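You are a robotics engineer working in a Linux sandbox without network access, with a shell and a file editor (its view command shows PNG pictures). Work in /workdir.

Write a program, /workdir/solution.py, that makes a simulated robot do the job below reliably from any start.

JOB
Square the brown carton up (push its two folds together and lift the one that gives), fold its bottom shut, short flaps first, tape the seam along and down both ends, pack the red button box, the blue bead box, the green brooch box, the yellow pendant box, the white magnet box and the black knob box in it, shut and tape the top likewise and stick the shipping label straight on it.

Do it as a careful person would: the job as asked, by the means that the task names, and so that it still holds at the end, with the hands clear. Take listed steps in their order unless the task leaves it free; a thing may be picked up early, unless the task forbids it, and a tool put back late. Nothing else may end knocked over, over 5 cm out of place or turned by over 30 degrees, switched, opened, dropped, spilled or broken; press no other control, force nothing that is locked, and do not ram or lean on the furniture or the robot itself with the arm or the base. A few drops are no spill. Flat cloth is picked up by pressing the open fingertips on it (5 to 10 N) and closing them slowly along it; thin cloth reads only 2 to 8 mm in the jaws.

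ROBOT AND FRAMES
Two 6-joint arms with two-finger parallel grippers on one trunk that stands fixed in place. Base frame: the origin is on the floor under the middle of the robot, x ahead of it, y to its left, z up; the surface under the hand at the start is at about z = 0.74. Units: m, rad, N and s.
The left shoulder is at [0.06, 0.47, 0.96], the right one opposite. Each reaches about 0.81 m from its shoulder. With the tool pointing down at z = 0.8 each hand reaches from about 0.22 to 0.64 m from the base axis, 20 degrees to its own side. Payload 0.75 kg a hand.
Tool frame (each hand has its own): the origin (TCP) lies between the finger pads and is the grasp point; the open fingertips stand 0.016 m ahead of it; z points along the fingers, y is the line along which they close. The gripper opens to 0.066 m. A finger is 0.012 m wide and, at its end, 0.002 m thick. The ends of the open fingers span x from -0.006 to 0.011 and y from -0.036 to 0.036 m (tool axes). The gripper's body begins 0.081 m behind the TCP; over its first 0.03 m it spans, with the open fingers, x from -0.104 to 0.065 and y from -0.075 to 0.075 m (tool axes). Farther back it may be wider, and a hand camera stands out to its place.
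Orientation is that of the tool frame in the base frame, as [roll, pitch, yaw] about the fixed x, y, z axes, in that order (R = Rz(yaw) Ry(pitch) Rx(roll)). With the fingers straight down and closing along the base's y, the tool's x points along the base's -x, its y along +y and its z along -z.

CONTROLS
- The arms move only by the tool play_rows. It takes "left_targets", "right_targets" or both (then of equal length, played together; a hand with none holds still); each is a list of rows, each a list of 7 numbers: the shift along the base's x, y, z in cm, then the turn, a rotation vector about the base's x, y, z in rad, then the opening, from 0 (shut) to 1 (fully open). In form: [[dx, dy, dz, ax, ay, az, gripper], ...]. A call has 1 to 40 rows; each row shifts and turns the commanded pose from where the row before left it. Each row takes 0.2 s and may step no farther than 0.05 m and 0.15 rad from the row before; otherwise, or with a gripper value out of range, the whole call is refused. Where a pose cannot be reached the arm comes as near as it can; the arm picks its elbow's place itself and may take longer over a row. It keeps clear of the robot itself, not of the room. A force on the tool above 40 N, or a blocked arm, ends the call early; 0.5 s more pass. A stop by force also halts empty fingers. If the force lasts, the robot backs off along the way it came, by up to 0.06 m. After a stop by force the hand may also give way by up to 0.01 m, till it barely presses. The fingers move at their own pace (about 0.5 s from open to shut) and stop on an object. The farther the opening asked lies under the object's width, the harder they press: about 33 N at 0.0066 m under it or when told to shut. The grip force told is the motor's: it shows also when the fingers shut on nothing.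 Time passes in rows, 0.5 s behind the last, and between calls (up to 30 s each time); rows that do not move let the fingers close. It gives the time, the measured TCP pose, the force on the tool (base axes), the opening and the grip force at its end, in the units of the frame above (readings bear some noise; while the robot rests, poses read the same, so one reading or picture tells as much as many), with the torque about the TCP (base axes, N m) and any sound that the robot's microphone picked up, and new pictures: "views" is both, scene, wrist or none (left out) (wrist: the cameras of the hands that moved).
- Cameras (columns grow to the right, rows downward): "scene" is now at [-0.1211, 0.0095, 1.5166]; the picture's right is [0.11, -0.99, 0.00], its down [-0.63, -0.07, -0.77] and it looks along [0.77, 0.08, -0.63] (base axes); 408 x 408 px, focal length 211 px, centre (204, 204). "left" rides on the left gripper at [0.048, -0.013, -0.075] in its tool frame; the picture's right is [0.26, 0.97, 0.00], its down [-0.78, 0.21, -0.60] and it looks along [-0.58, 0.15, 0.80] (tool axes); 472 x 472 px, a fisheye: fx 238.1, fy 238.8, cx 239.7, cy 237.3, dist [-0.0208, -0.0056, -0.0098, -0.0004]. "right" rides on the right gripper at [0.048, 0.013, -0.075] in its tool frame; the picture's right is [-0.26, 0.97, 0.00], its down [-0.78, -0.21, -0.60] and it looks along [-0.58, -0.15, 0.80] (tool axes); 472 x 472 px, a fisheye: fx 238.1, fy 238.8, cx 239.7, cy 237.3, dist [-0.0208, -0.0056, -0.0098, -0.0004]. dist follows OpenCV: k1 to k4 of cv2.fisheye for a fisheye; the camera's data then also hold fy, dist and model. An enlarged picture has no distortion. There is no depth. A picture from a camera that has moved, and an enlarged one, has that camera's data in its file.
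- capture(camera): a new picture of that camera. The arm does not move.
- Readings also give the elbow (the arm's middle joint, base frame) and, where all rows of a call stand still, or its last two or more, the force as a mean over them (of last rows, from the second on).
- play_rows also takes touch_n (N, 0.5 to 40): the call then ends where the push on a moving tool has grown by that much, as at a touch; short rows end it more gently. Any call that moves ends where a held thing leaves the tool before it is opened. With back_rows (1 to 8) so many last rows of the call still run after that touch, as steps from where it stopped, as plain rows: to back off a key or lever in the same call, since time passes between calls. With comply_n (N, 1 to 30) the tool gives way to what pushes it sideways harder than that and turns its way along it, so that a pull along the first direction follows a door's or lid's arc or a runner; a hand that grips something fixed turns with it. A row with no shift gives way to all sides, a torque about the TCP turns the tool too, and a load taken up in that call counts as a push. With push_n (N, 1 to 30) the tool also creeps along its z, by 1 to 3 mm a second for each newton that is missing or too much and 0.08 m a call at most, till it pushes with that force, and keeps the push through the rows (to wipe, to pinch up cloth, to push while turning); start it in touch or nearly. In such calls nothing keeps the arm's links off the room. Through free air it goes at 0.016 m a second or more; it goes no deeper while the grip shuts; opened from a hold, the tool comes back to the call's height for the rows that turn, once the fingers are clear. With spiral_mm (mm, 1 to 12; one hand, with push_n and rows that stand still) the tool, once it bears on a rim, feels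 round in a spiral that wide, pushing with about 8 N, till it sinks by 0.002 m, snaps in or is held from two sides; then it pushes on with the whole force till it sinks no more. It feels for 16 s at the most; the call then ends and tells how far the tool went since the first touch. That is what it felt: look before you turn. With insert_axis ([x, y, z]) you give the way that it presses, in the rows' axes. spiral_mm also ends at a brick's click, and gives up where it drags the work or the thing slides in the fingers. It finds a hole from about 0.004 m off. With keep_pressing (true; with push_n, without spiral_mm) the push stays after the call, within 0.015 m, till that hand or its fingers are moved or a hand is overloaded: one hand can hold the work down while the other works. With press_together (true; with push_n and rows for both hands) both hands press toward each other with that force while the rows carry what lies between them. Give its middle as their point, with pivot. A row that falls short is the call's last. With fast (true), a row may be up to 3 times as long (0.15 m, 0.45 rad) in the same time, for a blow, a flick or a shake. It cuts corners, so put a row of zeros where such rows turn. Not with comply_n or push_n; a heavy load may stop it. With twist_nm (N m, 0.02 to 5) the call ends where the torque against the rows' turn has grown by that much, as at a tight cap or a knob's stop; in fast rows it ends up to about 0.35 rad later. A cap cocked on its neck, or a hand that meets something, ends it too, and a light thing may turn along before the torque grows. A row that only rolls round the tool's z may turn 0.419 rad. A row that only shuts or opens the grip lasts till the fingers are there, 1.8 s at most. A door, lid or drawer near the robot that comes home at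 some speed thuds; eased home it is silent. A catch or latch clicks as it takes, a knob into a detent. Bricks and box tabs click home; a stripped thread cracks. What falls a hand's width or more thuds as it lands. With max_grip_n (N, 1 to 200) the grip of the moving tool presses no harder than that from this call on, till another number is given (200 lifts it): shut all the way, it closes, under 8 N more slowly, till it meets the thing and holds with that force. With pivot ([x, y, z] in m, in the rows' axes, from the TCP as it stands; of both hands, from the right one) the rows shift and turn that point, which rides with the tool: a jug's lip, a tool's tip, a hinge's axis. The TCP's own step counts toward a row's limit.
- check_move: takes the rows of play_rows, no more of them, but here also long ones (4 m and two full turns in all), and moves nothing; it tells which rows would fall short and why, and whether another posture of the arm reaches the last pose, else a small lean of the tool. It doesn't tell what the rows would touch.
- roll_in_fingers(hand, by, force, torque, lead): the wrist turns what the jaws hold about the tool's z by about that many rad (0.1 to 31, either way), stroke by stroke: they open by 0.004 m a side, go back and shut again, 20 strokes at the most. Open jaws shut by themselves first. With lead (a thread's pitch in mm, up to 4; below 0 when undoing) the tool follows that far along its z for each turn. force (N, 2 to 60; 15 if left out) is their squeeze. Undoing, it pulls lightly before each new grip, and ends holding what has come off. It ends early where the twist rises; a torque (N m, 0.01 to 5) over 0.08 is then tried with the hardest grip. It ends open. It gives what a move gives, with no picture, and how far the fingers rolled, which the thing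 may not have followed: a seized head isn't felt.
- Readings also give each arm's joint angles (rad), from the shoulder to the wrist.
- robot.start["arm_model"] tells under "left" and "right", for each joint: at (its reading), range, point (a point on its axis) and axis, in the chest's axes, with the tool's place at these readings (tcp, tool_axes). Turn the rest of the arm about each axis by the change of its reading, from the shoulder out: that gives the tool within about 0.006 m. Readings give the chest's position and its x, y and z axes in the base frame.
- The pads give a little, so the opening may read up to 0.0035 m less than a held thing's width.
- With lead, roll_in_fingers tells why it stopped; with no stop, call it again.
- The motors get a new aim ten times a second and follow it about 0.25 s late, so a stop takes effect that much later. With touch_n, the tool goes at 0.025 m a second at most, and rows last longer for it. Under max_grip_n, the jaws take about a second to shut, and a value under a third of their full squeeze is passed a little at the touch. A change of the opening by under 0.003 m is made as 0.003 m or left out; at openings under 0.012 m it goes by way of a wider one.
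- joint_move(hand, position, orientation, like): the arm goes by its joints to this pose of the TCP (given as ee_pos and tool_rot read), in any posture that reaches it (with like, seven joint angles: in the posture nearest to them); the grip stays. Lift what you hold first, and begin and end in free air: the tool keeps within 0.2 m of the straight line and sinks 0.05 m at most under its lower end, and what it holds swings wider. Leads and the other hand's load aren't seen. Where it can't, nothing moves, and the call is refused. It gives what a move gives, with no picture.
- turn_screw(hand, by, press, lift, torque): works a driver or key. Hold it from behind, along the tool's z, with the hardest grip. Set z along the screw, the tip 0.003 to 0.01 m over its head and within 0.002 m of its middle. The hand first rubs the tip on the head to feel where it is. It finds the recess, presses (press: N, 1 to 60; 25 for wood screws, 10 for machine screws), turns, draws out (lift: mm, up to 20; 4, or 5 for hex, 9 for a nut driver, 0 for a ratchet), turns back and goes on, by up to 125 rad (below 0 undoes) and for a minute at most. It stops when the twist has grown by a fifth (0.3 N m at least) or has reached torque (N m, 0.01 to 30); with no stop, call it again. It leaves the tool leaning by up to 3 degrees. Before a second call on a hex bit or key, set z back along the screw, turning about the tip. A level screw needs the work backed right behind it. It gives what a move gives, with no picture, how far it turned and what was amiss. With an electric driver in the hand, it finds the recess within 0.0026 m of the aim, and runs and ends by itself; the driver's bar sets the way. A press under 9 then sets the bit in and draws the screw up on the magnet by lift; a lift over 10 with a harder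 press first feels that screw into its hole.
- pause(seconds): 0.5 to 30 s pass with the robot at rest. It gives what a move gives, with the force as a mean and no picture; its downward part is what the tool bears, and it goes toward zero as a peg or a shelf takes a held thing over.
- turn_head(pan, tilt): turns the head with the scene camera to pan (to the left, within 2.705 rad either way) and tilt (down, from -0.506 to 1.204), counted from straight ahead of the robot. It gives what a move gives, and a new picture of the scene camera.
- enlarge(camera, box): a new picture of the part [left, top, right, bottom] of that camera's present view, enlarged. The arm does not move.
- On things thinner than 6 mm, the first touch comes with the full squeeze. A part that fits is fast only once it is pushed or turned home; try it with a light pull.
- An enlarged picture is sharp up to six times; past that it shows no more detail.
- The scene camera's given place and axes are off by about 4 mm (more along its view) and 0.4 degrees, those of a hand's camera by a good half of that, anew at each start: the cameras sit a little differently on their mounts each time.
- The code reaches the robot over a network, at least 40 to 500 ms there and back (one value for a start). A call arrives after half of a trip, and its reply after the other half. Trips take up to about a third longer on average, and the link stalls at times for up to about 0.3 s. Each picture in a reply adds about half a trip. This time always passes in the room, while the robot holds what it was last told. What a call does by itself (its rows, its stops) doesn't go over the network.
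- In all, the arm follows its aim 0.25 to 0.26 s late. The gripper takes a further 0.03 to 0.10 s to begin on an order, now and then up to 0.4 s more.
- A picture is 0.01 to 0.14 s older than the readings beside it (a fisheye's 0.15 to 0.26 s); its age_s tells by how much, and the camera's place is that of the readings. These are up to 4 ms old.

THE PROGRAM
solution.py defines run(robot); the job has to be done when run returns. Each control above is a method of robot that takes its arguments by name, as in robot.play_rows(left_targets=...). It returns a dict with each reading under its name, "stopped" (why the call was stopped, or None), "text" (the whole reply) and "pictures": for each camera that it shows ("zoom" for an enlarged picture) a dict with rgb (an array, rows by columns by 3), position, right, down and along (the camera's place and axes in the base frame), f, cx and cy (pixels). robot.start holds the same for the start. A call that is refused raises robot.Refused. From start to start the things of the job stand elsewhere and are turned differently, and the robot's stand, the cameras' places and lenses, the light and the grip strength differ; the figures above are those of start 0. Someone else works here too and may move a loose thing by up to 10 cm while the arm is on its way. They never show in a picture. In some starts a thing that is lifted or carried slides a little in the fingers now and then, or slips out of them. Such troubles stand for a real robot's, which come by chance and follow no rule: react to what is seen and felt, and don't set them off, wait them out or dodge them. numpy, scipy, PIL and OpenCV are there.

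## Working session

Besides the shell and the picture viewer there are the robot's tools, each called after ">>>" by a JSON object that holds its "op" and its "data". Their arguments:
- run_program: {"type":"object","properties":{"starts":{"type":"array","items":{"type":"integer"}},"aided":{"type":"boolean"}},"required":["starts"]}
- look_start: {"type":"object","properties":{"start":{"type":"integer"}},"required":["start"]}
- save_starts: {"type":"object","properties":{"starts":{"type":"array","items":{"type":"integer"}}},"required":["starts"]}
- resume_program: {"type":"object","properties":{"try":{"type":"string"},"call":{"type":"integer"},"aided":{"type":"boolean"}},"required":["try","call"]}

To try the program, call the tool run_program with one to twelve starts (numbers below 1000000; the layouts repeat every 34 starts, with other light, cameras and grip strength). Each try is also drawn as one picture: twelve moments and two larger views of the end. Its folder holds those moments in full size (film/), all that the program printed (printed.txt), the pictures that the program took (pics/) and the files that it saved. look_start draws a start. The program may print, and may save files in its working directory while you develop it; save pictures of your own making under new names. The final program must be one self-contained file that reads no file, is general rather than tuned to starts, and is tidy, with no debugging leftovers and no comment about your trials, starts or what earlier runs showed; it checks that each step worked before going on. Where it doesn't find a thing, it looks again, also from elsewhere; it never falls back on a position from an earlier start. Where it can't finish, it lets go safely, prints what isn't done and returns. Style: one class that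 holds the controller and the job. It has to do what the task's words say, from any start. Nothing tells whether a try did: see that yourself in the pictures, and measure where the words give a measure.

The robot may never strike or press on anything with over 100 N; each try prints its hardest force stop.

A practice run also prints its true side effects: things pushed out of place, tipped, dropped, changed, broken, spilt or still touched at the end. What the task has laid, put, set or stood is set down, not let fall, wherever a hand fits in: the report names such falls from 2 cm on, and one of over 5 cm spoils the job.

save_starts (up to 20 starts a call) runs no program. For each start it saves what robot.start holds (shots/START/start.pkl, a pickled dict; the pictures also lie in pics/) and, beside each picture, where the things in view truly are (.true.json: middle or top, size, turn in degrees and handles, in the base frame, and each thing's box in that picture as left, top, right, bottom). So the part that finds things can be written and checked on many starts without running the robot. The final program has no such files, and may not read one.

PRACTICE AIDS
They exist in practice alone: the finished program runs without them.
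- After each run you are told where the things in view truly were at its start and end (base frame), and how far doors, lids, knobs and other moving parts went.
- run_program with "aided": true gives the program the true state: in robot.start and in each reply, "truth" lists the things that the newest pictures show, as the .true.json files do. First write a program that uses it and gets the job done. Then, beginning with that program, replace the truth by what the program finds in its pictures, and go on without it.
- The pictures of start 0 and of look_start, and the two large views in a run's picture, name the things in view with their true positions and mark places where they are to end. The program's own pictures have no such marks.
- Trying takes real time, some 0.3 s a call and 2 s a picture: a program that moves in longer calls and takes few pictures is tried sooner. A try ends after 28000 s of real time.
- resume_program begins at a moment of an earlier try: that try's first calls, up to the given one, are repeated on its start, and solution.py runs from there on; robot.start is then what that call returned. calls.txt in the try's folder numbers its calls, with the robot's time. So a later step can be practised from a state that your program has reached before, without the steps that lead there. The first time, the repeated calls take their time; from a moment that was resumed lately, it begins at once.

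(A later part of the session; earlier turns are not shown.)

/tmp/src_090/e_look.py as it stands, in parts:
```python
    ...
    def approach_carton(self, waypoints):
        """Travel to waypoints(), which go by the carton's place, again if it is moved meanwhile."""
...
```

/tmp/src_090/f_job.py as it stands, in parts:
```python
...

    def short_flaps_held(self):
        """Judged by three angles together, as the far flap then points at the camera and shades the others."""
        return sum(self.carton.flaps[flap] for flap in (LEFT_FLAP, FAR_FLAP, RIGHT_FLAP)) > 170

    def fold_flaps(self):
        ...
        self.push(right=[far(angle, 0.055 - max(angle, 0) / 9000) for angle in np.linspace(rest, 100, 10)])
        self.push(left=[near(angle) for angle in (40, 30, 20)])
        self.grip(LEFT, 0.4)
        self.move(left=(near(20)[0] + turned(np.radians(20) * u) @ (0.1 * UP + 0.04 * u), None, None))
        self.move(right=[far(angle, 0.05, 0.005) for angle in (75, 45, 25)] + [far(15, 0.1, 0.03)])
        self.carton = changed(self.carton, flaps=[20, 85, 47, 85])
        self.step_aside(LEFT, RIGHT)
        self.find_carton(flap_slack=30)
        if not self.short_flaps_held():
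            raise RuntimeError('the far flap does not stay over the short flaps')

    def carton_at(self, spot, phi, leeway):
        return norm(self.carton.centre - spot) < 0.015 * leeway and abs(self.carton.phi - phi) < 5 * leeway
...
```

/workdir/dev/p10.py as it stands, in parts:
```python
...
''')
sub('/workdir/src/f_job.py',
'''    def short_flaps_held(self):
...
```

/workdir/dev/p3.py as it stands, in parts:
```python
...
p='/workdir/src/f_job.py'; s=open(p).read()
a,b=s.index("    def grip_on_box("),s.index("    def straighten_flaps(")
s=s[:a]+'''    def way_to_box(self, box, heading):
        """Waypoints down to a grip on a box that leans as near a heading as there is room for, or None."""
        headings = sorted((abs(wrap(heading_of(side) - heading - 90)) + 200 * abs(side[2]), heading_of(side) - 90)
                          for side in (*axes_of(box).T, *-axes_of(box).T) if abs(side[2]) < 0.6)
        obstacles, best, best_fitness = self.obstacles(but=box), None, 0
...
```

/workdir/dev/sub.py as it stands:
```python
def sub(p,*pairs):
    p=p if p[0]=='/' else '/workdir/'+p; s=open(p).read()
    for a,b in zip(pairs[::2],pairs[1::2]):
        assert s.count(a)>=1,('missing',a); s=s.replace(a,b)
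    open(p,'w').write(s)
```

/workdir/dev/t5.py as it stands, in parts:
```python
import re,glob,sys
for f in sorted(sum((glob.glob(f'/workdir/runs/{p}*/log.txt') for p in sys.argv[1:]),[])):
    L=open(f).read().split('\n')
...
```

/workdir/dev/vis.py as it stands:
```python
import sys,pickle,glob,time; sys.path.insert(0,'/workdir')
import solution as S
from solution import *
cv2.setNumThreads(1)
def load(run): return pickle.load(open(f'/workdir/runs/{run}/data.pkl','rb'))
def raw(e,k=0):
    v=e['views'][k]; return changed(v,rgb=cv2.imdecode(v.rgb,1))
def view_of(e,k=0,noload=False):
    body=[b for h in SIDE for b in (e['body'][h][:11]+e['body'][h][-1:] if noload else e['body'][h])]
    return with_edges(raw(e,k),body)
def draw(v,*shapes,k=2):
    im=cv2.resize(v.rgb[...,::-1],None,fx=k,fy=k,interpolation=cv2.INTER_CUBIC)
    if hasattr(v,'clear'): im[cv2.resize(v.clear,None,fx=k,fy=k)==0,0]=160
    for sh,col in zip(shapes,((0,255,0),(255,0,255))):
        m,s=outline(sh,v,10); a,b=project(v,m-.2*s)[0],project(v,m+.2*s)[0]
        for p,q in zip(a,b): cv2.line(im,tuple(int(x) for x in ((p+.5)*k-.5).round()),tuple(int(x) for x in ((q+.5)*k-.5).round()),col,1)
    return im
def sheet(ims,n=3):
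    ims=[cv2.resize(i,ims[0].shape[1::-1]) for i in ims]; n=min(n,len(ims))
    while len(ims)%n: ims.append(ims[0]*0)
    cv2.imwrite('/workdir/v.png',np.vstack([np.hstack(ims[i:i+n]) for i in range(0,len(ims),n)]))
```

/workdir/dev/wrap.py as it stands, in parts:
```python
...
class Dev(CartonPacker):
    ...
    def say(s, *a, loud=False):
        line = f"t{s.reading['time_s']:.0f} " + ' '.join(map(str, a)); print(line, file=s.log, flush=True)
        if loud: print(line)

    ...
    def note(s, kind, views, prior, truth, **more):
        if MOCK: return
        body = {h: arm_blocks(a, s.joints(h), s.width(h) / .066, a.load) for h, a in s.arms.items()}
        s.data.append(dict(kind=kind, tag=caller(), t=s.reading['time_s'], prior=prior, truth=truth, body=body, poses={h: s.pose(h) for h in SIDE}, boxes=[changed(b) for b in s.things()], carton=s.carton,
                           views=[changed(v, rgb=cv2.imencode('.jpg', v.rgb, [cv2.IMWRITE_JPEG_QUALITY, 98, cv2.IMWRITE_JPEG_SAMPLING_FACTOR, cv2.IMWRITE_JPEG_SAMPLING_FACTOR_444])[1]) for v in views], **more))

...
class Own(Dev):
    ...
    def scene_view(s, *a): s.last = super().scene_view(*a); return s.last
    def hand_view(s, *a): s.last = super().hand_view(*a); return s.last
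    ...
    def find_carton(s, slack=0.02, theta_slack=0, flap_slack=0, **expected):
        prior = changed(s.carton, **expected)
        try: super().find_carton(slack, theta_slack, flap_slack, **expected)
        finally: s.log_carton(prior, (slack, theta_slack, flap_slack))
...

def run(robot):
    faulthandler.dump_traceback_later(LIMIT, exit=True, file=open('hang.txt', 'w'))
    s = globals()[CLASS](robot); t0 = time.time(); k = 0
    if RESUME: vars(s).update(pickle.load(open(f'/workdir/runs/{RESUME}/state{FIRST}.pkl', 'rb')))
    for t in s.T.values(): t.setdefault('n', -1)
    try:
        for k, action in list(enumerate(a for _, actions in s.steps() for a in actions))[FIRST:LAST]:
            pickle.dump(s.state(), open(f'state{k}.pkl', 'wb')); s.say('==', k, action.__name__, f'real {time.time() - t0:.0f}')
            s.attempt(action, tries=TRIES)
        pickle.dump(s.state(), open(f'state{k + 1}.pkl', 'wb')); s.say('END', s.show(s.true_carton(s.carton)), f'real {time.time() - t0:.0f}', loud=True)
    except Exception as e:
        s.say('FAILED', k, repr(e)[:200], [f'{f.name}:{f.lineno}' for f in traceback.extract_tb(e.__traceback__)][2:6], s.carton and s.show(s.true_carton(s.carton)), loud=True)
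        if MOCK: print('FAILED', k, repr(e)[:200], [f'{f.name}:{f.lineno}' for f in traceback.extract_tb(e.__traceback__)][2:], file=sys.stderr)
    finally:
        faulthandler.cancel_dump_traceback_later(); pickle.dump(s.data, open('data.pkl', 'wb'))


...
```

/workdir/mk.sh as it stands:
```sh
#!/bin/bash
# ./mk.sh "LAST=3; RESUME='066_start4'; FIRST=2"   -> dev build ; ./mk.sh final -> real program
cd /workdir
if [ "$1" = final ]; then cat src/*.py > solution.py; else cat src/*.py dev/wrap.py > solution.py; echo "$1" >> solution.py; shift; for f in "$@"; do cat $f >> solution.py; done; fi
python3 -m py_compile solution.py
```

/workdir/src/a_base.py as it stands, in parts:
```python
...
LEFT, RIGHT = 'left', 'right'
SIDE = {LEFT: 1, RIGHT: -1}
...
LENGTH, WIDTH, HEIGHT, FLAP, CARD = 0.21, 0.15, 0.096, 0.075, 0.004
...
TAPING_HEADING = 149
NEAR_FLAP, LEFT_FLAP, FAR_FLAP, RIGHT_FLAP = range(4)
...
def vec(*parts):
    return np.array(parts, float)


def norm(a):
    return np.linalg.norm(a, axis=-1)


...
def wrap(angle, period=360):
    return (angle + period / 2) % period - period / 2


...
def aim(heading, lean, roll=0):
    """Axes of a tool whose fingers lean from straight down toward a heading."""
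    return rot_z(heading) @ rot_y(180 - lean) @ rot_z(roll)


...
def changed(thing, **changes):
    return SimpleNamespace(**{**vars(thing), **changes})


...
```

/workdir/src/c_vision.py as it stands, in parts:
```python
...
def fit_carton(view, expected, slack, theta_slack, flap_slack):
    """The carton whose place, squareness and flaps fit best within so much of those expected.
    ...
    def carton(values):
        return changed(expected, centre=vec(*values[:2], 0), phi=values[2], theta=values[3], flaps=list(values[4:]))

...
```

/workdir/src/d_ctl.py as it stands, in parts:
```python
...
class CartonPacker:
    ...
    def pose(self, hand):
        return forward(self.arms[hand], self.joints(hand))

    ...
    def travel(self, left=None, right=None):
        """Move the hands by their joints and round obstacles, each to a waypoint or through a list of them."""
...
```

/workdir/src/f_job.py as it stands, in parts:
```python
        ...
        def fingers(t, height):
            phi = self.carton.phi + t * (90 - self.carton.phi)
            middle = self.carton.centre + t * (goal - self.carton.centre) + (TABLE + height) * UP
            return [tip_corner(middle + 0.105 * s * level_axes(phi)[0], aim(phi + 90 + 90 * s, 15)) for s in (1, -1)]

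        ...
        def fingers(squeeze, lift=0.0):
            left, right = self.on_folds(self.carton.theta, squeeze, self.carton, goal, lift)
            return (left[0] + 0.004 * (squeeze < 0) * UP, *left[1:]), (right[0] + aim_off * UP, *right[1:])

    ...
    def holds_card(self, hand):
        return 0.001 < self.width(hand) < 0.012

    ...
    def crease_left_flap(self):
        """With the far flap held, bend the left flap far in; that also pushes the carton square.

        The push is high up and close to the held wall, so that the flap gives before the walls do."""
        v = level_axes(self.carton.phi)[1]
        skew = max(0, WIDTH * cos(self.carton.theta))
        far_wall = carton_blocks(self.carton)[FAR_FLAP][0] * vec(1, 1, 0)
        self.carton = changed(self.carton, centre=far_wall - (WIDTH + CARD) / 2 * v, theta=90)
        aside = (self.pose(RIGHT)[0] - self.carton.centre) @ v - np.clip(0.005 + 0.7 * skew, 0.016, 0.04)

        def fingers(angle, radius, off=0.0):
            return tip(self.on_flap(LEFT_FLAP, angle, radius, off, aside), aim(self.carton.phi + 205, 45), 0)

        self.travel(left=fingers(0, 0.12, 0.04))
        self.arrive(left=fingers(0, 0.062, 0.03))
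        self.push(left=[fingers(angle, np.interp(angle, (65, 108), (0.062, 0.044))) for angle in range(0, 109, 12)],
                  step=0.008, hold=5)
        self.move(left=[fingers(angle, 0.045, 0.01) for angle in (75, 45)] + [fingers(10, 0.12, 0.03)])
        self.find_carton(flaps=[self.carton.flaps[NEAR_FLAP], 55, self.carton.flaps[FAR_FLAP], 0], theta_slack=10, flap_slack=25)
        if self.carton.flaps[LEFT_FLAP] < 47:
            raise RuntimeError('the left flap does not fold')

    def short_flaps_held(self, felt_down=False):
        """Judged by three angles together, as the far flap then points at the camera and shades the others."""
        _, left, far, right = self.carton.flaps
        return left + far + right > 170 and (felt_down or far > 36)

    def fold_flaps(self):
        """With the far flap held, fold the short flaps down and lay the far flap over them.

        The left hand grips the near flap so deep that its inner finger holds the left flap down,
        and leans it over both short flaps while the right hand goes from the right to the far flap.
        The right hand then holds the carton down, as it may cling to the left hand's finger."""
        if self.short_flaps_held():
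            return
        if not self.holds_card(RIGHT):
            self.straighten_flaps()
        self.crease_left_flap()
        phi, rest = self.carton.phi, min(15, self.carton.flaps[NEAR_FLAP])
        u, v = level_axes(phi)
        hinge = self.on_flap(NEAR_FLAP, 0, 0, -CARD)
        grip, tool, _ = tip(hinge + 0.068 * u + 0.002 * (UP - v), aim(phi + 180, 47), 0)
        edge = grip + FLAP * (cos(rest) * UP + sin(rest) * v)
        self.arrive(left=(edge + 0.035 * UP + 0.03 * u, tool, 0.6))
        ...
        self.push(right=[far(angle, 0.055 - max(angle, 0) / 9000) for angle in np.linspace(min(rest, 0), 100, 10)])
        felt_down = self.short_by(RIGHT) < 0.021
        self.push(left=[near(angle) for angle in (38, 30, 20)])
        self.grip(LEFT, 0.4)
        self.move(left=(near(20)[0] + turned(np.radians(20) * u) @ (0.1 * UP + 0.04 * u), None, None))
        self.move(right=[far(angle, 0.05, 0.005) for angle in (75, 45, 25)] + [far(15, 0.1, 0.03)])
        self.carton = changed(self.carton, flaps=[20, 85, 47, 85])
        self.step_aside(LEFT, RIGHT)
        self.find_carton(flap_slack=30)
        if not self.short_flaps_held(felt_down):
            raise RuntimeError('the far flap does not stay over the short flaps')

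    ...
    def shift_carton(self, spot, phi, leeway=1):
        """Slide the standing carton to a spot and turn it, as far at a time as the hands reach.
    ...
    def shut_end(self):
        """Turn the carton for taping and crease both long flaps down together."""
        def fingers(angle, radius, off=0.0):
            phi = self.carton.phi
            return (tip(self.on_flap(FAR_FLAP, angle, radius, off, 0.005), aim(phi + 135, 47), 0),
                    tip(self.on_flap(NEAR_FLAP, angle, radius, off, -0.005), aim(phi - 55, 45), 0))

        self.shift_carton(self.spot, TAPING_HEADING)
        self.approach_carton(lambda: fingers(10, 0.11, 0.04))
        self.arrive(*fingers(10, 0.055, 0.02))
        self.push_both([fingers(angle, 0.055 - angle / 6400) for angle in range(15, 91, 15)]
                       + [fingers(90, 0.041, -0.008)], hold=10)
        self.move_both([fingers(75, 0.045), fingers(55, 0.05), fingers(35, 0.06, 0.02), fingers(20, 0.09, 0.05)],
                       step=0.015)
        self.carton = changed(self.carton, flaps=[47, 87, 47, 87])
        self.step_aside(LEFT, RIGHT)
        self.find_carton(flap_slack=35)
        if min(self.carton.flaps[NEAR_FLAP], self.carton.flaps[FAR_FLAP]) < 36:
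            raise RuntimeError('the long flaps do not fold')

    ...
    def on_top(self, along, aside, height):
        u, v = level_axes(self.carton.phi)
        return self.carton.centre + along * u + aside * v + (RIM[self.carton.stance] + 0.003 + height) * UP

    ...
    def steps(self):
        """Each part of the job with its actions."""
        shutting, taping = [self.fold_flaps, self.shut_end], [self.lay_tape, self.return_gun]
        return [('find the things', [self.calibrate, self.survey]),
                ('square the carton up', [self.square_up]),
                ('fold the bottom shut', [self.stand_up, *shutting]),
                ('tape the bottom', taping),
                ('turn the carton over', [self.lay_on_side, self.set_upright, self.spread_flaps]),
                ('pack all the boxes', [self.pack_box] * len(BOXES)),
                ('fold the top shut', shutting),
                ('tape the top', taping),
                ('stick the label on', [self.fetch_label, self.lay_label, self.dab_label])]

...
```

```bash
cd /workdir && ./mk.sh "LIMIT=7200" && cat > dev/t6.py <<'E'
from vis import *
import re
for run in sorted(sum((glob.glob(f'/workdir/runs/{p}*') for p in sys.argv[1:]),[])):
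    run=run.split('/')[-1]
    try: D=load(run)
    except Exception: continue
    for e in D:
        if e['kind']=='carton' and e['tag'].startswith('fold_flaps') and e['slack'][2]>=25:
            v=view_of(e); p=changed(e['prior'],flaps=[20,85,47,85]); t=e['truth']
            o=[]
            for sl in (50,):
                f=fit_carton(v,p,.02,0,sl)
                if f.quality<.2: f=max(f,fit_carton(v,p,.13,0,sl),key=lambda f:f.quality)
                o.append(f'{np.round(f.flaps).astype(int)} q{f.quality:.2f} dphi{f.phi-t.phi:.0f} sum{sum(f.flaps[1:]):.0f}')
            print(run,p.stance[:3],'true',np.round(t.flaps).astype(int),f'phi{t.phi:.0f}','old',np.round(e['found'].flaps).astype(int),*o,flush=True)
E
cd dev && (timeout 500 python3 t6.py 091 092 > /tmp/a.txt & timeout 500 python3 t6.py 087 090 > /tmp/b.txt; wait; cat /tmp/b.txt /tmp/a.txt)
```

```text
087_start36 inv true [21 89 50 88] phi85 old [22 83 51 87] [22 82 51 90] q0.28 dphi-0 sum223
087_start40 inv true [21 88 45 85] phi85 old [20 78 47 57] [22 77 46 89] q0.25 dphi1 sum212
087_start40 upr true [20 88 46 85] phi89 old [20 94 47 85] [21 94 46 90] q0.25 dphi-0 sum230
087_start41 inv true [21 88 45 85] phi87 old [20 90 46 86] [20 89 46 85] q0.29 dphi-0 sum220
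087_start45 inv true [21 89 50 88] phi84 old [23 85 51 90] [22 88 51 90] q0.24 dphi0 sum228
087_start46 inv true [20 89 51 88] phi86 old [24 93 50 90] [22 88 50 87] q0.22 dphi-0 sum225
087_start51 inv true [22 88 47 86] phi79 old [22 84 48 88] [22 84 48 88] q0.26 dphi1 sum221
087_start51 upr true [18 88 48 85] phi87 old [19 89 48 85] [20 88 49 83] q0.27 dphi1 sum220
087_start52 inv true [21 89 50 88] phi84 old [22 75 51 84] [20 76 51 42] q0.23 dphi1 sum168
090_start102 inv true [22 88 48 86] phi86 old [22 87 50 88] [22 88 50 87] q0.25 dphi1 sum224
090_start102 upr true [19 88 48 86] phi87 old [18 94 48 85] [20 87 49 85] q0.24 dphi1 sum221
090_start103 inv true [21 88 48 86] phi82 old [22 81 50 88] [22 82 50 87] q0.25 dphi0 sum219
090_start103 upr true [15 88 49 86] phi86 old [18 90 49 85] [18 94 50 84] q0.23 dphi-0 sum228
090_start106 inv true [21 88 50 86] phi83 old [21 80 52 90] [22 82 51 90] q0.22 dphi1 sum223
090_start106 upr true [17 88 51 86] phi84 old [17 85 52 86] [17 84 52 86] q0.25 dphi1 sum222
090_start108 inv true [21 88 44 85] phi84 old [18 80 46 91] [18 79 46 91] q0.27 dphi0 sum216
090_start108 upr true [19 88 46 86] phi85 old [18 86 47 86] [18 85 46 84] q0.23 dphi-0 sum216
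090_start110 inv true [23 84 25 83] phi69 old [23 85 26 75] [21 84 26 77] q0.26 dphi0 sum187
090_start116 inv true [22 89 50 88] phi82 old [21 78 52 86] [22 78 51 83] q0.25 dphi0 sum212
090_start116 upr true [18 88 49 86] phi84 old [18 86 50 84] [18 87 50 82] q0.26 dphi0 sum218
090_start41 inv true [20 88 46 85] phi86 old [20 89 30 91] [20 89 30 91] q0.25 dphi1 sum210
090_start41 upr true [18 87 46 86] phi83 old [17 90 47 88] [16 90 47 85] q0.26 dphi-0 sum223
090_start45 inv true [22 88 44 85] phi83 old [21 85 33 90] [20 86 33 90] q0.25 dphi1 sum209
090_start45 upr true [20 88 48 86] phi88 old [36 86 49 86] [36 86 49 86] q0.23 dphi-0 sum221
090_start47 inv true [21 91 47 88] phi84 old [22 91 48 89] [21 92 48 89] q0.30 dphi0 sum229
090_start49 inv true [21 88 48 86] phi84 old [22 74 50 85] [22 75 50 88] q0.24 dphi0 sum212
090_start49 upr true [20 88 48 86] phi86 old [20 90 49 83] [21 89 49 82] q0.28 dphi0 sum219
091_start110 inv true [23 84 14 82] phi69 old [23 84 17 74] [25 84 15 76] q0.26 dphi1 sum175
091_start110 inv true [22 77 19 82] phi88 old [21 77 22 85] [-24  83  49  87] q0.11 dphi1 sum218
091_start136 inv true [26 82  9 85] phi70 old [24 78 41 78] [24 79 10 78] q0.21 dphi1 sum168
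091_start137 inv true [24 83 17 83] phi74 old [24 83 18 82] [25 82 18 82] q0.23 dphi2 sum182
091_start137 inv true [20 86 50 88] phi84 old [23 91 52 84] [23 91 51 83] q0.27 dphi-0 sum225
091_start137 upr true [16 74  3 85] phi65 old [17 74 36 85] [17 74  4 84] q0.27 dphi0 sum162
091_start139 inv true [22 84  9 82] phi69 old [22 83 42 77] [23 84 10 78] q0.26 dphi1 sum173
091_start141 inv true [22 82 10 85] phi71 old [22 80 17 83] [23 80 11 82] q0.20 dphi3 sum173
091_start141 inv true [25 83 17 84] phi72 old [25 83 18 80] [26 83 18 79] q0.25 dphi1 sum180
091_start141 inv true [22 82 22 82] phi98 old [21 69 22 93] [22 69 22 93] q0.25 dphi1 sum183
091_start141 inv true [22 88 50 89] phi84 old [24 95 51 86] [22 95 51 84] q0.27 dphi-0 sum230
091_start141 upr true [23 87  4 88] phi67 old [24 85 39 81] [24 88  5 89] q0.27 dphi0 sum182
091_start143 inv true [22 82 12 84] phi72 old [22 80 17 85] [23 80 14 84] q0.21 dphi2 sum178
091_start143 inv true [27 84 26 84] phi72 old [27 84 28 82] [26 82 27 78] q0.20 dphi0 sum187
091_start143 inv true [21 87 47 86] phi85 old [22 87 49 89] [24 87 45 90] q0.26 dphi0 sum222
091_start143 upr true [21 87  4 88] phi70 old [21 87 38 78] [21 87  6 86] q0.25 dphi1 sum179
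091_start145 inv true [25 82  9 85] phi71 old [25 80 42 76] [24 80  9 83] q0.22 dphi2 sum172
091_start148 inv true [25 82 12 85] phi71 old [27 80 41 78] [26 81 11 78] q0.28 dphi0 sum170
091_start152 inv true [25 83 17 84] phi73 old [25 81 18 82] [25 82 18 84] q0.25 dphi1 sum183
091_start152 inv true [21 76 21 82] phi94 old [20 76 20 84] [18 80 21 84] q0.26 dphi1 sum186
091_start152 inv true [26 85 32 84] phi73 old [26 82 33 82] [24 83 33 83] q0.22 dphi1 sum199
091_start152 inv true [21 86 50 88] phi86 old [21 87 50 88] [21 86 50 88] q0.25 dphi-0 sum224
091_start152 upr true [18 76  4 86] phi71 old [17 74 38 84] [17 76  4 75] q0.26 dphi1 sum156
091_start153 inv true [26 83 15 85] phi72 old [26 80 17 83] [25 81 16 82] q0.20 dphi3 sum180
091_start153 inv true [21 87 46 86] phi85 old [20 88 19 90] [20 88 20 90] q0.25 dphi1 sum197
091_start153 upr true [20 78 36 86] phi68 old [20 80 36 86] [20 78  6 88] q0.26 dphi1 sum172
091_start153 upr true [20 80  7 83] phi67 old [20 80 42 84] [21 79  6 83] q0.26 dphi1 sum168
091_start155 inv true [26 82  9 85] phi68 old [26 80 43 76] [26 80  9 77] q0.24 dphi2 sum166
091_start47 inv true [27 80  3 86] phi66 old [27 80 42 85] [26 79  2 86] q0.27 dphi1 sum168
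092_start110 inv true [20 88 49 86] phi84 old [20 78 51 86] [20 78 51 86] q0.23 dphi1 sum215
092_start136 inv true [19 87 38 84] phi84 old [17 80 40 89] [19 80 39 89] q0.22 dphi1 sum208
092_start155 inv true [15 88 44 85] phi83 old [15 80 46 88] [15 77 46 88] q0.24 dphi1 sum211
092_start47 inv true [21 88 45 85] phi84 old [21 88 47 88] [21 88 47 88] q0.30 dphi1 sum223
```

```bash
cd /workdir && cat dev/sub.py && cat dev/x3.py && cat dev/mock2.py | head -80
```

```text
def sub(p,*pairs):
    p=p if p[0]=='/' else '/workdir/'+p; s=open(p).read()
    for a,b in zip(pairs[::2],pairs[1::2]):
        assert s.count(a)>=1,('missing',a); s=s.replace(a,b)
    open(p,'w').write(s)
class Slip(Own):
    """injects drops: BOXDROPS boxes, and the gun in each taping with the chances GUNDROP"""
    def survey(s):
        super().survey(); s.rng = np.random.default_rng(int(s.gun.centre[0] * 1e7) + SEED); s.arm_drops()
    def spread_flaps(s):
        super().spread_flaps()
        if s.rng.random() < SHOVE:
            s.say('SHOVE')
            with suppress(RuntimeError): s.shift_carton(s.packing_spot + vec(s.rng.uniform(0.03, 0.1), s.rng.uniform(-0.05, -0.0), 0), 90 + s.rng.uniform(-15, 15))
    def arm_drops(s):
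        s.plan = {n: s.rng.uniform(1, 27) for n in s.rng.choice(list(BOXES), BOXDROPS, replace=False)}
        s.plan.update({st: s.rng.uniform(1, GUNROWS) for st, p in zip((INVERTED, UPRIGHT), GUNDROP) if s.rng.random() < p})
    def play(s, paths, touching=(), **k):
        h, key = (LEFT, s.held_box.name) if s.held_box else (RIGHT, s.carton.stance) if s.held_gun else (None, None)
        if h in paths and key in getattr(s, 'plan', {}) and not (h == RIGHT and touching):
            if s.plan[key] < len(paths[h]):
                n = int(s.plan.pop(key)) + 1; q = paths[h][n - 1][0]; s.say('SLIP', key, caller(), n, len(paths[h]))
                Own.play(s, {h: paths[h][:n] + [(q, .95 if h == LEFT else .55)] * 4 + [(q, 0)] * 4}, SIDE, max_grip_n=200)
                raise RuntimeError('the held thing left the tool')
            s.plan[key] -= len(paths[h])
        super().play(paths, touching, **k)
SHOVE = globals().get('SHOVE', 0); SEED = globals().get('SEED', 0); GUNROWS = globals().get('GUNROWS', 70)
"""dry run: python3 dev/mock2.py START...  (perfect tracking; warns of near collisions, singular wrists, long reach)"""
import sys,os,io,contextlib,pickle,json,numpy as np
from scipy.spatial.transform import Rotation as Rot
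os.makedirs(f'/tmp/mock{os.getpid()}',exist_ok=True); os.chdir(f'/tmp/mock{os.getpid()}')
sys.path.insert(0,'/workdir'); import solution as S
from solution import *
class Robot:
    class Refused(Exception): pass
    def __init__(s,start):
        st=pickle.load(open(f'/workdir/shots/{start}/start.pkl','rb')); s.pics=st['pictures']
        s.truth=[t for c in ('scene','left','right') for t in json.load(open(f'/workdir/shots/{start}/pics/000_{c}.true.json'))['things']]
        s.q={h:np.array(st[h+'_joint angles'])[[0,1,3,4,5,6]] for h in SIDE}; s.w={h:.066 for h in SIDE}; s.t=0; s.n=0; s.pic=0
        s.arm={h:SimpleNamespace(side=k,shoulder=vec(.06,.47*k,.96)) for h,k in SIDE.items()}; s.start=s.reply()
        t=[t for t in s.truth if 'inside' in t['name']][0]; u,v=level_axes(t['yaw']+180)
        s.start['carton']=SimpleNamespace(stance=LYING,centre=vec(*t['top'][:2],0)+.042*v-.075*u,phi=t['yaw']+180,theta=2,flaps=[0]*4)
    def reply(s):
        s.n+=1; r={'stopped':None,'text':'heard: rip','time_s':s.t,'truth':s.truth,'pictures':{**s.pics,'zoom':s.pics['scene']}}
        for h in SIDE:
            p,R=forward(s.arm[h],s.q[h]); r.update({h+'_ee_pos':p,h+'_tool_rot':Rot.from_matrix(R).as_euler('xyz'),h+'_ft_force':np.zeros(3),h+'_grip_width':s.w[h],h+'_grasp_force':0.,h+'_joint angles':np.insert(s.q[h],2,0)})
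        return r
    def __getattr__(s,n):
        s.pic+=n in('enlarge','capture'); return lambda **k: s.reply()
W={}
def warn(kind,tag,val,start):
    k=(tag,kind); W.setdefault(k,{}); W[k][start]=min(val,W[k].get(start,9))
S.fit_loose=lambda *a:None; S.TRIES=1
class Mocked(Dev):
    def find_carton(s,slack=0,theta_slack=0,flap_slack=0,**e): s.carton=changed(s.carton,**e); R.pic+=1
    def seek_carton(s,*g): s.carton=R.start['carton']
    def find(s,t,*a,**k):
        s.scene_view(t.centre,.2); n='red tape gun' if t.name==GUN else t.name
        if n in s.T: f=s.true_thing(n,90 if n in BOXES else 180)
        else: f=s.true_thing(LABEL,180); f.centre=f.centre+rot_z(f.phi)@vec(.004,.146,-.046)
        vars(t).update(vars(f)); return t
    def find_held_gun(s):
        s.sagged = not getattr(s, 'sagged', 0) and 'settle' in caller(); s.note_held_gun(changed(s.held_gun, axes=rot_y(-47 if s.sagged else -GUN_LEAN[s.carton.stance]) @ np.diag([1., -1, -1])))
    def tape_is_on(s): return True
    def free_hands(s): pass
    def label_on_top(s): s.step_aside(LEFT,RIGHT); return SimpleNamespace(centre=s.on_top(0,-.026,0),phi=s.carton.phi)
    def calibrate(s):
        S.adjust_errors=lambda *a:(np.zeros(36),np.full(16,99)); super().calibrate()
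    def play(s,paths,touching=(),**k):
        tag=S.caller(); n=max(map(len,paths.values())); things=s.obstacles(); nc=len(things)
        c=s.carton; things=sum(map(blocks_of,s.things()),ROOM)
        for i in range(n):
            for h,p in paths.items():
                q,g=p[i]; step=np.abs(q-R.q[h]).max(); R.q[h]=q; R.w[h]=g*.066 if g else .051 if 'box' in tag else .022 if 'gun' in tag or h==RIGHT and s.held_gun else .003 if 'pinch' in tag or R.w[h]==.003 else 0
                if q[4]<.25: warn('q5 '+h,tag,q[4],START)
                if step>.7: warn('-jstep '+h,tag,-step,START)
                m=np.minimum(q-JOINT_LOW,JOINT_HIGH-q)
                if m.min()<.08: warn(f'limit{m.argmin()} '+h,tag,m.min(),START)
                d=norm(linkage(s.arms[h],q)[3]-s.arms[h].shoulder)
                r=norm((linkage(s.arms[h],q)[3]-s.arms[h].shoulder)[:2])
                if s.arms[h].laden and r>.525: warn('-laden r',tag,-r,START)
                if d>.582: warn('-reach '+h,tag,-d,START)
            if i%2 and i<n-1: continue
            B={h:arm_blocks(s.arms[h],R.q[h],R.w[h]/.066,s.arms[h].load) for h in SIDE}
            g=clearance(skin(B[LEFT]),B[RIGHT])
            if g<.015: warn('arms',tag,g,START)
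            for h in paths:
                body=skin(B[h][:5]+B[h][-1:]); g=clearance(body,things)
                if g<.012: warn('things '+h,tag,g,START)
                if c and 'travel' in tag or 'aside' in tag or 'approach' in tag:
                    g=clearance(skin(B[h]),s.obstacles())
                    if g<.01: warn('travel '+h,tag,g,START)
        R.t+=.6+.2*n; CartonPacker.play(s,paths,touching,**k)
exec(os.environ.get('SET',''),vars(S))
S.Mocked=Mocked; S.CLASS='Mocked'
for START in sys.argv[1:]:
    R=Robot(START)
    with contextlib.redirect_stdout(io.StringIO()): run(R)
    print(START,round(R.t),'s',R.n,'calls',R.pic,'pics',end='; ')
print()
for k,v in W.items(): print(*k,' '.join(f'{a}:{b:.3f}' for a,b in sorted(v.items(),key=lambda x:x[1])[:5]),f'({len(v)})')
```

```bash
cd /workdir && cp -r src /tmp/src_092 && cat > dev/p11.py <<'E'
from sub import sub
sub('src/f_job.py',
"""        self.carton = changed(self.carton, centre=far_wall - (WIDTH + CARD) / 2 * v, theta=90)
        aside = (self.pose(RIGHT)[0] - self.carton.centre) @ v - np.clip(0.005 + 0.7 * skew, 0.016, 0.04)
""","""        self.carton = squared = changed(self.carton, centre=far_wall - (WIDTH + CARD) / 2 * v, theta=90)
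        aside = (self.pose(RIGHT)[0] - squared.centre) @ v - np.clip(0.6 * skew, 0.016, 0.035)
""",
"""        self.find_carton(flaps=[self.carton.flaps[NEAR_FLAP], 55, self.carton.flaps[FAR_FLAP], 0], theta_slack=10, flap_slack=25)
        if self.carton.flaps[LEFT_FLAP] < 47:
""","""        near, _, far, right = squared.flaps
        self.find_carton(flaps=[near, 55, far, right], theta_slack=20, flap_slack=30)
        if self.carton.flaps[LEFT_FLAP] < 47 or norm(self.carton.centre - squared.centre) > 0.02:
""",
"""    def short_flaps_held(self, felt_down=False):""","""    def short_flaps_held(self):""",
"""        return left + far + right > 170 and (felt_down or far > 36)""","""        return far > 36 and left + far + right > 170""",
"""        if self.short_flaps_held():
            return
        if not self.holds_card(RIGHT):""","""        if not self.holds_card(RIGHT):""",
"""        self.find_carton(flap_slack=30)
        if not self.short_flaps_held(felt_down):""","""        self.find_carton(flap_slack=50)
        if not (self.short_flaps_held() or felt_down and self.carton.flaps[LEFT_FLAP] > 65):""",
'''        """Turn the carton for taping and crease both long flaps down together."""''','''        """Fold the short flaps in, turn the carton for taping and crease both long flaps down together."""''',
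"""        self.shift_carton(self.spot, TAPING_HEADING)
        self.approach_carton(lambda: fingers(10, 0.11, 0.04))""","""        if not self.short_flaps_held():
            self.fold_flaps()
        self.shift_carton(self.spot, TAPING_HEADING)
        self.approach_carton(lambda: fingers(10, 0.11, 0.04))""",
"""        shutting, taping = [self.fold_flaps, self.shut_end], [self.lay_tape, self.return_gun]""","""        taping = [self.lay_tape, self.return_gun]""",
"[self.stand_up, *shutting]","[self.stand_up, self.shut_end]",
"('fold the top shut', shutting)","('fold the top shut', [self.shut_end])")
sub('dev/wrap.py',
"enumerate(a for _, actions in s.steps() for a in actions)","enumerate(b for _, actions in s.steps() for a in actions for b in [idle] * (a.__name__ == 'shut_end') + [a])",
"def run(robot):","def idle(): pass\n\n\ndef run(robot):")
E
cd dev && python3 p11.py && cd .. && cat > dev/x4.py <<'E'
class Tails(Own):
    """at the end, looks at both end walls"""
    def dab_label(s):
        super().dab_label(); s.say('DONE', loud=True)
        with suppress(RuntimeError):
            s.shift_carton(s.spot, 90)
            s.travel(*[(s.carton.centre + vec(0, k * 0.2, 0.85), aim(-90 * k, 25), 1) for k in (1, -1)])
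            s.note('tails', [s.hand_view(h) for h in SIDE] + [s.scene_view(s.on_top(0, 0, 0), .15)], s.carton, None)
E
./mk.sh "LIMIT=7200; CLASS='Tails'" dev/x4.py && timeout 550 python3 dev/mock2.py 19
```

```text
19 719 s 381 calls 82 pics; 
park:976/wait_at -reach right 19:-0.596 (1)
slide_flat:1162/approach_carton -reach right 19:-0.583 (1)
settle_gun:1535/push arms 19:0.000 (1)
settle_gun:1536/move arms 19:0.000 (1)
lay_tape:1626/roll q5 right 19:0.125 (1)
lay_tape:1627/move q5 right 19:0.180 (1)
hold_top:1593/push arms 19:0.012 (1)
press_on_wall:1577/roll arms 19:0.007 (1)
lay_tape:1635/roll arms 19:0.007 (1)
lay_tape:1637/roll arms 19:0.007 (1)
grip_gun:1467/arrive things right 19:0.011 (1)
grip_gun:1468/grip things right 19:0.011 (1)
lay_tape:1633/arrive -laden r 19:-0.525 (1)
lay_tape:1637/roll things right 19:0.008 (1)
lay_tape:1638/move things right 19:0.011 (1)
return_gun:1557/withdraw things right 19:0.006 (1)
```

>>> {"op": "run_program", "data": {"starts": [170,171,172,173,174,175,176,177,178,179,183,189], "aided": true}}

```text
start 170: the program ran to its end; ended at 1046 s after 533 calls; force stops 0; side effects: none; picture: runs/093_start170/film.png
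truly, at the start (base frame, m): red button box middle [0.393, 0.474, 0.769], turned -82.0 degrees; brown carton inside top [0.462, 0.195, 0.818], turned -105.0 degrees; blue bead box middle [0.402, 0.381, 0.769], turned -89.0 degrees; green brooch box middle [0.483, 0.483, 0.769], turned -84.0 degrees; yellow pendant box middle [0.492, 0.389, 0.769], turned -82.0 degrees; white magnet box middle [0.572, 0.491, 0.769], turned -89.0 degrees; black knob box middle [0.581, 0.398, 0.769], turned -84.0 degrees; shipping label middle [0.493, -0.32, 0.827], turned -87.0 degrees; brown carton back bottom flap middle [0.381, 0.062, 0.751], turned to 0.0 degrees (shut 90.0, open 0.0); brown carton back wall middle [0.464, 0.039, 0.751], turned to 178.0 degrees (shut 90.0, open 0.0); brown carton front bottom flap middle [0.419, 0.206, 0.742], turned to 0.0 degrees (shut 90.0, open 0.0); order board middle [0.487, 0.436, 0.746], turned -85.0 degrees; brown carton left bottom flap middle [0.431, 0.234, 0.748], turned to 0.0 degrees (shut 90.0, open 0.0); brown carton back top flap middle [0.548, 0.017, 0.751], turned to 0.0 degrees (shut 90.0, open 0.0); red tape gun middle [0.49, -0.173, 0.781], turned 3.0 degrees; brown carton left wall middle [0.511, 0.213, 0.748], turned to 2.0 degrees (shut 90.0, open 0.0)
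truly, at the end (base frame, m): brown carton middle [0.47, 0.031, 0.79], turned -87.0 degrees; shipping label middle [0.363, 0.02, 0.84], turned 179.0 degrees; brown carton left wall middle [0.388, 0.133, 0.79], turned to 89.1 degrees (shut 90.0, open 0.0); brown carton right wall middle [0.4, -0.081, 0.79], turned to 89.1 degrees (shut 90.0, open 0.0); brown carton left top flap middle [0.39, 0.094, 0.834], turned to 89.9 degrees (shut 90.0, open 0.0); brown carton right top flap middle [0.397, -0.043, 0.834], turned to 89.9 degrees (shut 90.0, open 0.0); red tape gun middle [0.498, -0.179, 0.781], turned 2.0 degrees; tape board middle [0.494, -0.25, 0.746], turned -87.0 degrees; brown carton back top flap middle [0.355, 0.023, 0.838], turned to 90.2 degrees (shut 90.0, open 0.0); brown carton front top flap middle [0.432, 0.029, 0.838], turned to 90.2 degrees (shut 90.0, open 0.0); label feeder middle [0.519, -0.319, 0.789], turned -87.0 degrees; brown carton back wall middle [0.317, 0.021, 0.79], turned to 90.9 degrees (shut 90.0, open 0.0); brown carton back bottom flap middle [0.355, 0.023, 0.742], turned to 90.0 degrees (shut 90.0, open 0.0); order board middle [0.487, 0.436, 0.746], turned -85.0 degrees; carton leaflet middle [0.785, 0.11, 0.873], turned -88.0 degrees
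truly, parts that move: brown carton back bottom flap turns from 90 (shut) to 0 (open) degrees: 0 at the start, -1.6 to 90.3 on the way, 90 at the end; brown carton back wall turns from 90 (shut) to 0 (open) degrees: 178 at the start, 45 to 178 on the way, 90.9 at the end; brown carton front bottom flap turns from 90 (shut) to 0 (open) degrees: 0 at the start, 0 to 90.3 on the way, 90 at the end; brown carton left bottom flap turns from 90 (shut) to 0 (open) degrees: 0 at the start, 0 to 109.9 on the way, 89.7 at the end; brown carton back top flap turns from 90 (shut) to 0 (open) degrees: 0 at the start, -72.1 to 90.3 on the way, 90.2 at the end; brown carton left wall turns from 90 (shut) to 0 (open) degrees: 2 at the start, 2 to 135 on the way, 89.1 at the end; brown carton left top flap turns from 90 (shut) to 0 (open) degrees: 0 at the start, 0 to 108.4 on the way, 89.9 at the end; brown carton front top flap turns from 90 (shut) to 0 (open) degrees: 0 at the start, -71.7 to 90.3 on the way, 90.2 at the end
t1025 DONE
t1045 END upr [394  26] phi93 th91 f[90 90 90 90] tilt[1 1 1] age0 real 1504

start 171: the program ran to its end; ended at 1066 s after 557 calls; force stops 0; side effects: none; picture: runs/093_start171/film.png
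truly, at the start (base frame, m): brown carton middle [0.449, 0.073, 0.742], turned -122.0 degrees; red button box middle [0.467, 0.457, 0.769], turned -177.0 degrees; brown carton inside top [0.413, 0.095, 0.818], turned -122.0 degrees; blue bead box middle [0.373, 0.457, 0.769], turned 176.0 degrees; green brooch box middle [0.467, 0.367, 0.769], turned -179.0 degrees; yellow pendant box middle [0.373, 0.367, 0.769], turned -177.0 degrees; white magnet box middle [0.467, 0.277, 0.769], turned 176.0 degrees; black knob box middle [0.373, 0.277, 0.769], turned -179.0 degrees; shipping label middle [0.445, -0.469, 0.827], turned -86.0 degrees; brown carton back bottom flap middle [0.297, -0.01, 0.751], turned to 0.0 degrees (shut 90.0, open 0.0); brown carton back wall middle [0.371, -0.055, 0.751], turned to 178.0 degrees (shut 90.0, open 0.0); brown carton front bottom flap middle [0.376, 0.118, 0.742], turned to 0.0 degrees (shut 90.0, open 0.0); brown carton left bottom flap middle [0.395, 0.142, 0.748], turned to 0.0 degrees (shut 90.0, open 0.0); brown carton left wall middle [0.465, 0.098, 0.748], turned to 2.0 degrees (shut 90.0, open 0.0); brown carton back top flap middle [0.444, -0.1, 0.751], turned to 0.0 degrees (shut 90.0, open 0.0); brown carton front top flap middle [0.523, 0.027, 0.742], turned to 0.0 degrees (shut 90.0, open 0.0)
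truly, at the end (base frame, m): brown carton middle [0.464, 0.001, 0.79], turned -88.0 degrees; shipping label middle [0.359, -0.006, 0.84], turned -180.0 degrees; brown carton left wall middle [0.384, 0.103, 0.79], turned to 88.5 degrees (shut 90.0, open 0.0); brown carton right wall middle [0.392, -0.11, 0.79], turned to 88.5 degrees (shut 90.0, open 0.0); brown carton left top flap middle [0.386, 0.065, 0.834], turned to 89.9 degrees (shut 90.0, open 0.0); brown carton right top flap middle [0.389, -0.072, 0.834], turned to 89.9 degrees (shut 90.0, open 0.0); red tape gun middle [0.447, -0.326, 0.781], turned 6.0 degrees; brown carton front top flap middle [0.426, 0.0, 0.838], turned to 90.2 degrees (shut 90.0, open 0.0); brown carton back top flap middle [0.349, -0.007, 0.838], turned to 90.2 degrees (shut 90.0, open 0.0); order board middle [0.42, 0.367, 0.746], turned 180.0 degrees; brown carton back wall middle [0.311, -0.008, 0.79], turned to 91.5 degrees (shut 90.0, open 0.0); tape board middle [0.445, -0.397, 0.746], turned -86.0 degrees; brown carton back bottom flap middle [0.349, -0.007, 0.742], turned to 90.0 degrees (shut 90.0, open 0.0); label feeder middle [0.471, -0.467, 0.789], turned -86.0 degrees; carton leaflet middle [0.734, 0.074, 0.873], turned -99.0 degrees; orange t-shirt middle [0.659, 0.521, 0.775], its own corners (two of the hem, then the upper outer ends) [[0.579, 0.526, 0.742], [0.656, 0.545, 0.741], [0.676, 0.422, 0.741], [0.599, 0.593, 0.743]], the middle of its top edge [0.752, 0.469, 0.742], 18% lying open
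truly, parts that move: brown carton back bottom flap turns from 90 (shut) to 0 (open) degrees: 0 at the start, -1.6 to 90.3 on the way, 90 at the end; brown carton back wall turns from 90 (shut) to 0 (open) degrees: 178 at the start, 45 to 178 on the way, 91.5 at the end; brown carton front bottom flap turns from 90 (shut) to 0 (open) degrees: 0 at the start, -1.3 to 90.3 on the way, 90 at the end; brown carton left bottom flap turns from 90 (shut) to 0 (open) degrees: 0 at the start, 0 to 106.5 on the way, 89.7 at the end; brown carton left wall turns from 90 (shut) to 0 (open) degrees: 2 at the start, 2 to 135 on the way, 88.5 at the end; brown carton back top flap turns from 90 (shut) to 0 (open) degrees: 0 at the start, -69.3 to 90.3 on the way, 90.2 at the end; brown carton front top flap turns from 90 (shut) to 0 (open) degrees: 0 at the start, -69 to 90.3 on the way, 90.2 at the end; brown carton left top flap turns from 90 (shut) to 0 (open) degrees: 0 at the start, 0 to 104.5 on the way, 89.9 at the end
t838 RETRY the tape does not cover the seam and both ends ['lay_tape:1645']
t1048 DONE
t1066 END upr [388  -4] phi92 th92 f[90 90 90 90] tilt[1 1 1] age0 real 1493

start 172: the program ran to its end; ended at 987 s after 496 calls; force stops 0; side effects: none; picture: runs/093_start172/film.png
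truly, at the start (base frame, m): brown carton middle [0.409, 0.036, 0.742], turned -67.0 degrees; red button box middle [0.307, 0.333, 0.769], turned -86.0 degrees; brown carton inside top [0.37, 0.019, 0.818], turned -67.0 degrees; blue bead box middle [0.309, 0.239, 0.769], turned -93.0 degrees; green brooch box middle [0.397, 0.334, 0.769], turned -88.0 degrees; yellow pendant box middle [0.399, 0.24, 0.769], turned -86.0 degrees; white magnet box middle [0.487, 0.336, 0.769], turned -93.0 degrees; black knob box middle [0.489, 0.242, 0.769], turned -88.0 degrees; shipping label middle [0.413, -0.472, 0.827], turned -87.0 degrees; brown carton back bottom flap middle [0.389, -0.136, 0.751], turned to 0.0 degrees (shut 90.0, open 0.0); brown carton front bottom flap middle [0.33, 0.002, 0.742], turned to 0.0 degrees (shut 90.0, open 0.0); brown carton left bottom flap middle [0.321, 0.031, 0.748], turned to 0.0 degrees (shut 90.0, open 0.0); brown carton back wall middle [0.468, -0.102, 0.751], turned to 178.0 degrees (shut 90.0, open 0.0); brown carton left wall middle [0.397, 0.064, 0.748], turned to 2.0 degrees (shut 90.0, open 0.0); order board middle [0.398, 0.287, 0.746], turned -89.0 degrees; brown carton left top flap middle [0.472, 0.096, 0.748], turned to 0.0 degrees (shut 90.0, open 0.0)
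truly, at the end (base frame, m): brown carton middle [0.463, 0.007, 0.79], turned -88.0 degrees; shipping label middle [0.359, -0.001, 0.84], turned -179.0 degrees; brown carton left wall middle [0.382, 0.109, 0.79], turned to 88.6 degrees (shut 90.0, open 0.0); brown carton right wall middle [0.39, -0.105, 0.79], turned to 88.6 degrees (shut 90.0, open 0.0); brown carton left top flap middle [0.384, 0.071, 0.834], turned to 89.9 degrees (shut 90.0, open 0.0); brown carton right top flap middle [0.388, -0.066, 0.834], turned to 89.9 degrees (shut 90.0, open 0.0); order board middle [0.398, 0.287, 0.746], turned -89.0 degrees; red tape gun middle [0.411, -0.326, 0.781], turned 3.0 degrees; brown carton front top flap middle [0.425, 0.005, 0.838], turned to 90.2 degrees (shut 90.0, open 0.0); brown carton back top flap middle [0.348, -0.001, 0.838], turned to 90.2 degrees (shut 90.0, open 0.0); brown carton back wall middle [0.309, -0.002, 0.79], turned to 91.4 degrees (shut 90.0, open 0.0); tape board middle [0.413, -0.399, 0.746], turned -87.0 degrees; brown carton back bottom flap middle [0.348, -0.001, 0.742], turned to 90.0 degrees (shut 90.0, open 0.0); label feeder middle [0.438, -0.47, 0.789], turned -87.0 degrees; carton leaflet middle [0.724, 0.023, 0.873], turned -79.0 degrees; orange t-shirt middle [0.609, 0.521, 0.775], its own corners (two of the hem, then the upper outer ends) [[0.529, 0.526, 0.742], [0.606, 0.545, 0.741], [0.626, 0.421, 0.741], [0.549, 0.593, 0.743]], the middle of its top edge [0.702, 0.469, 0.742], 18% lying open
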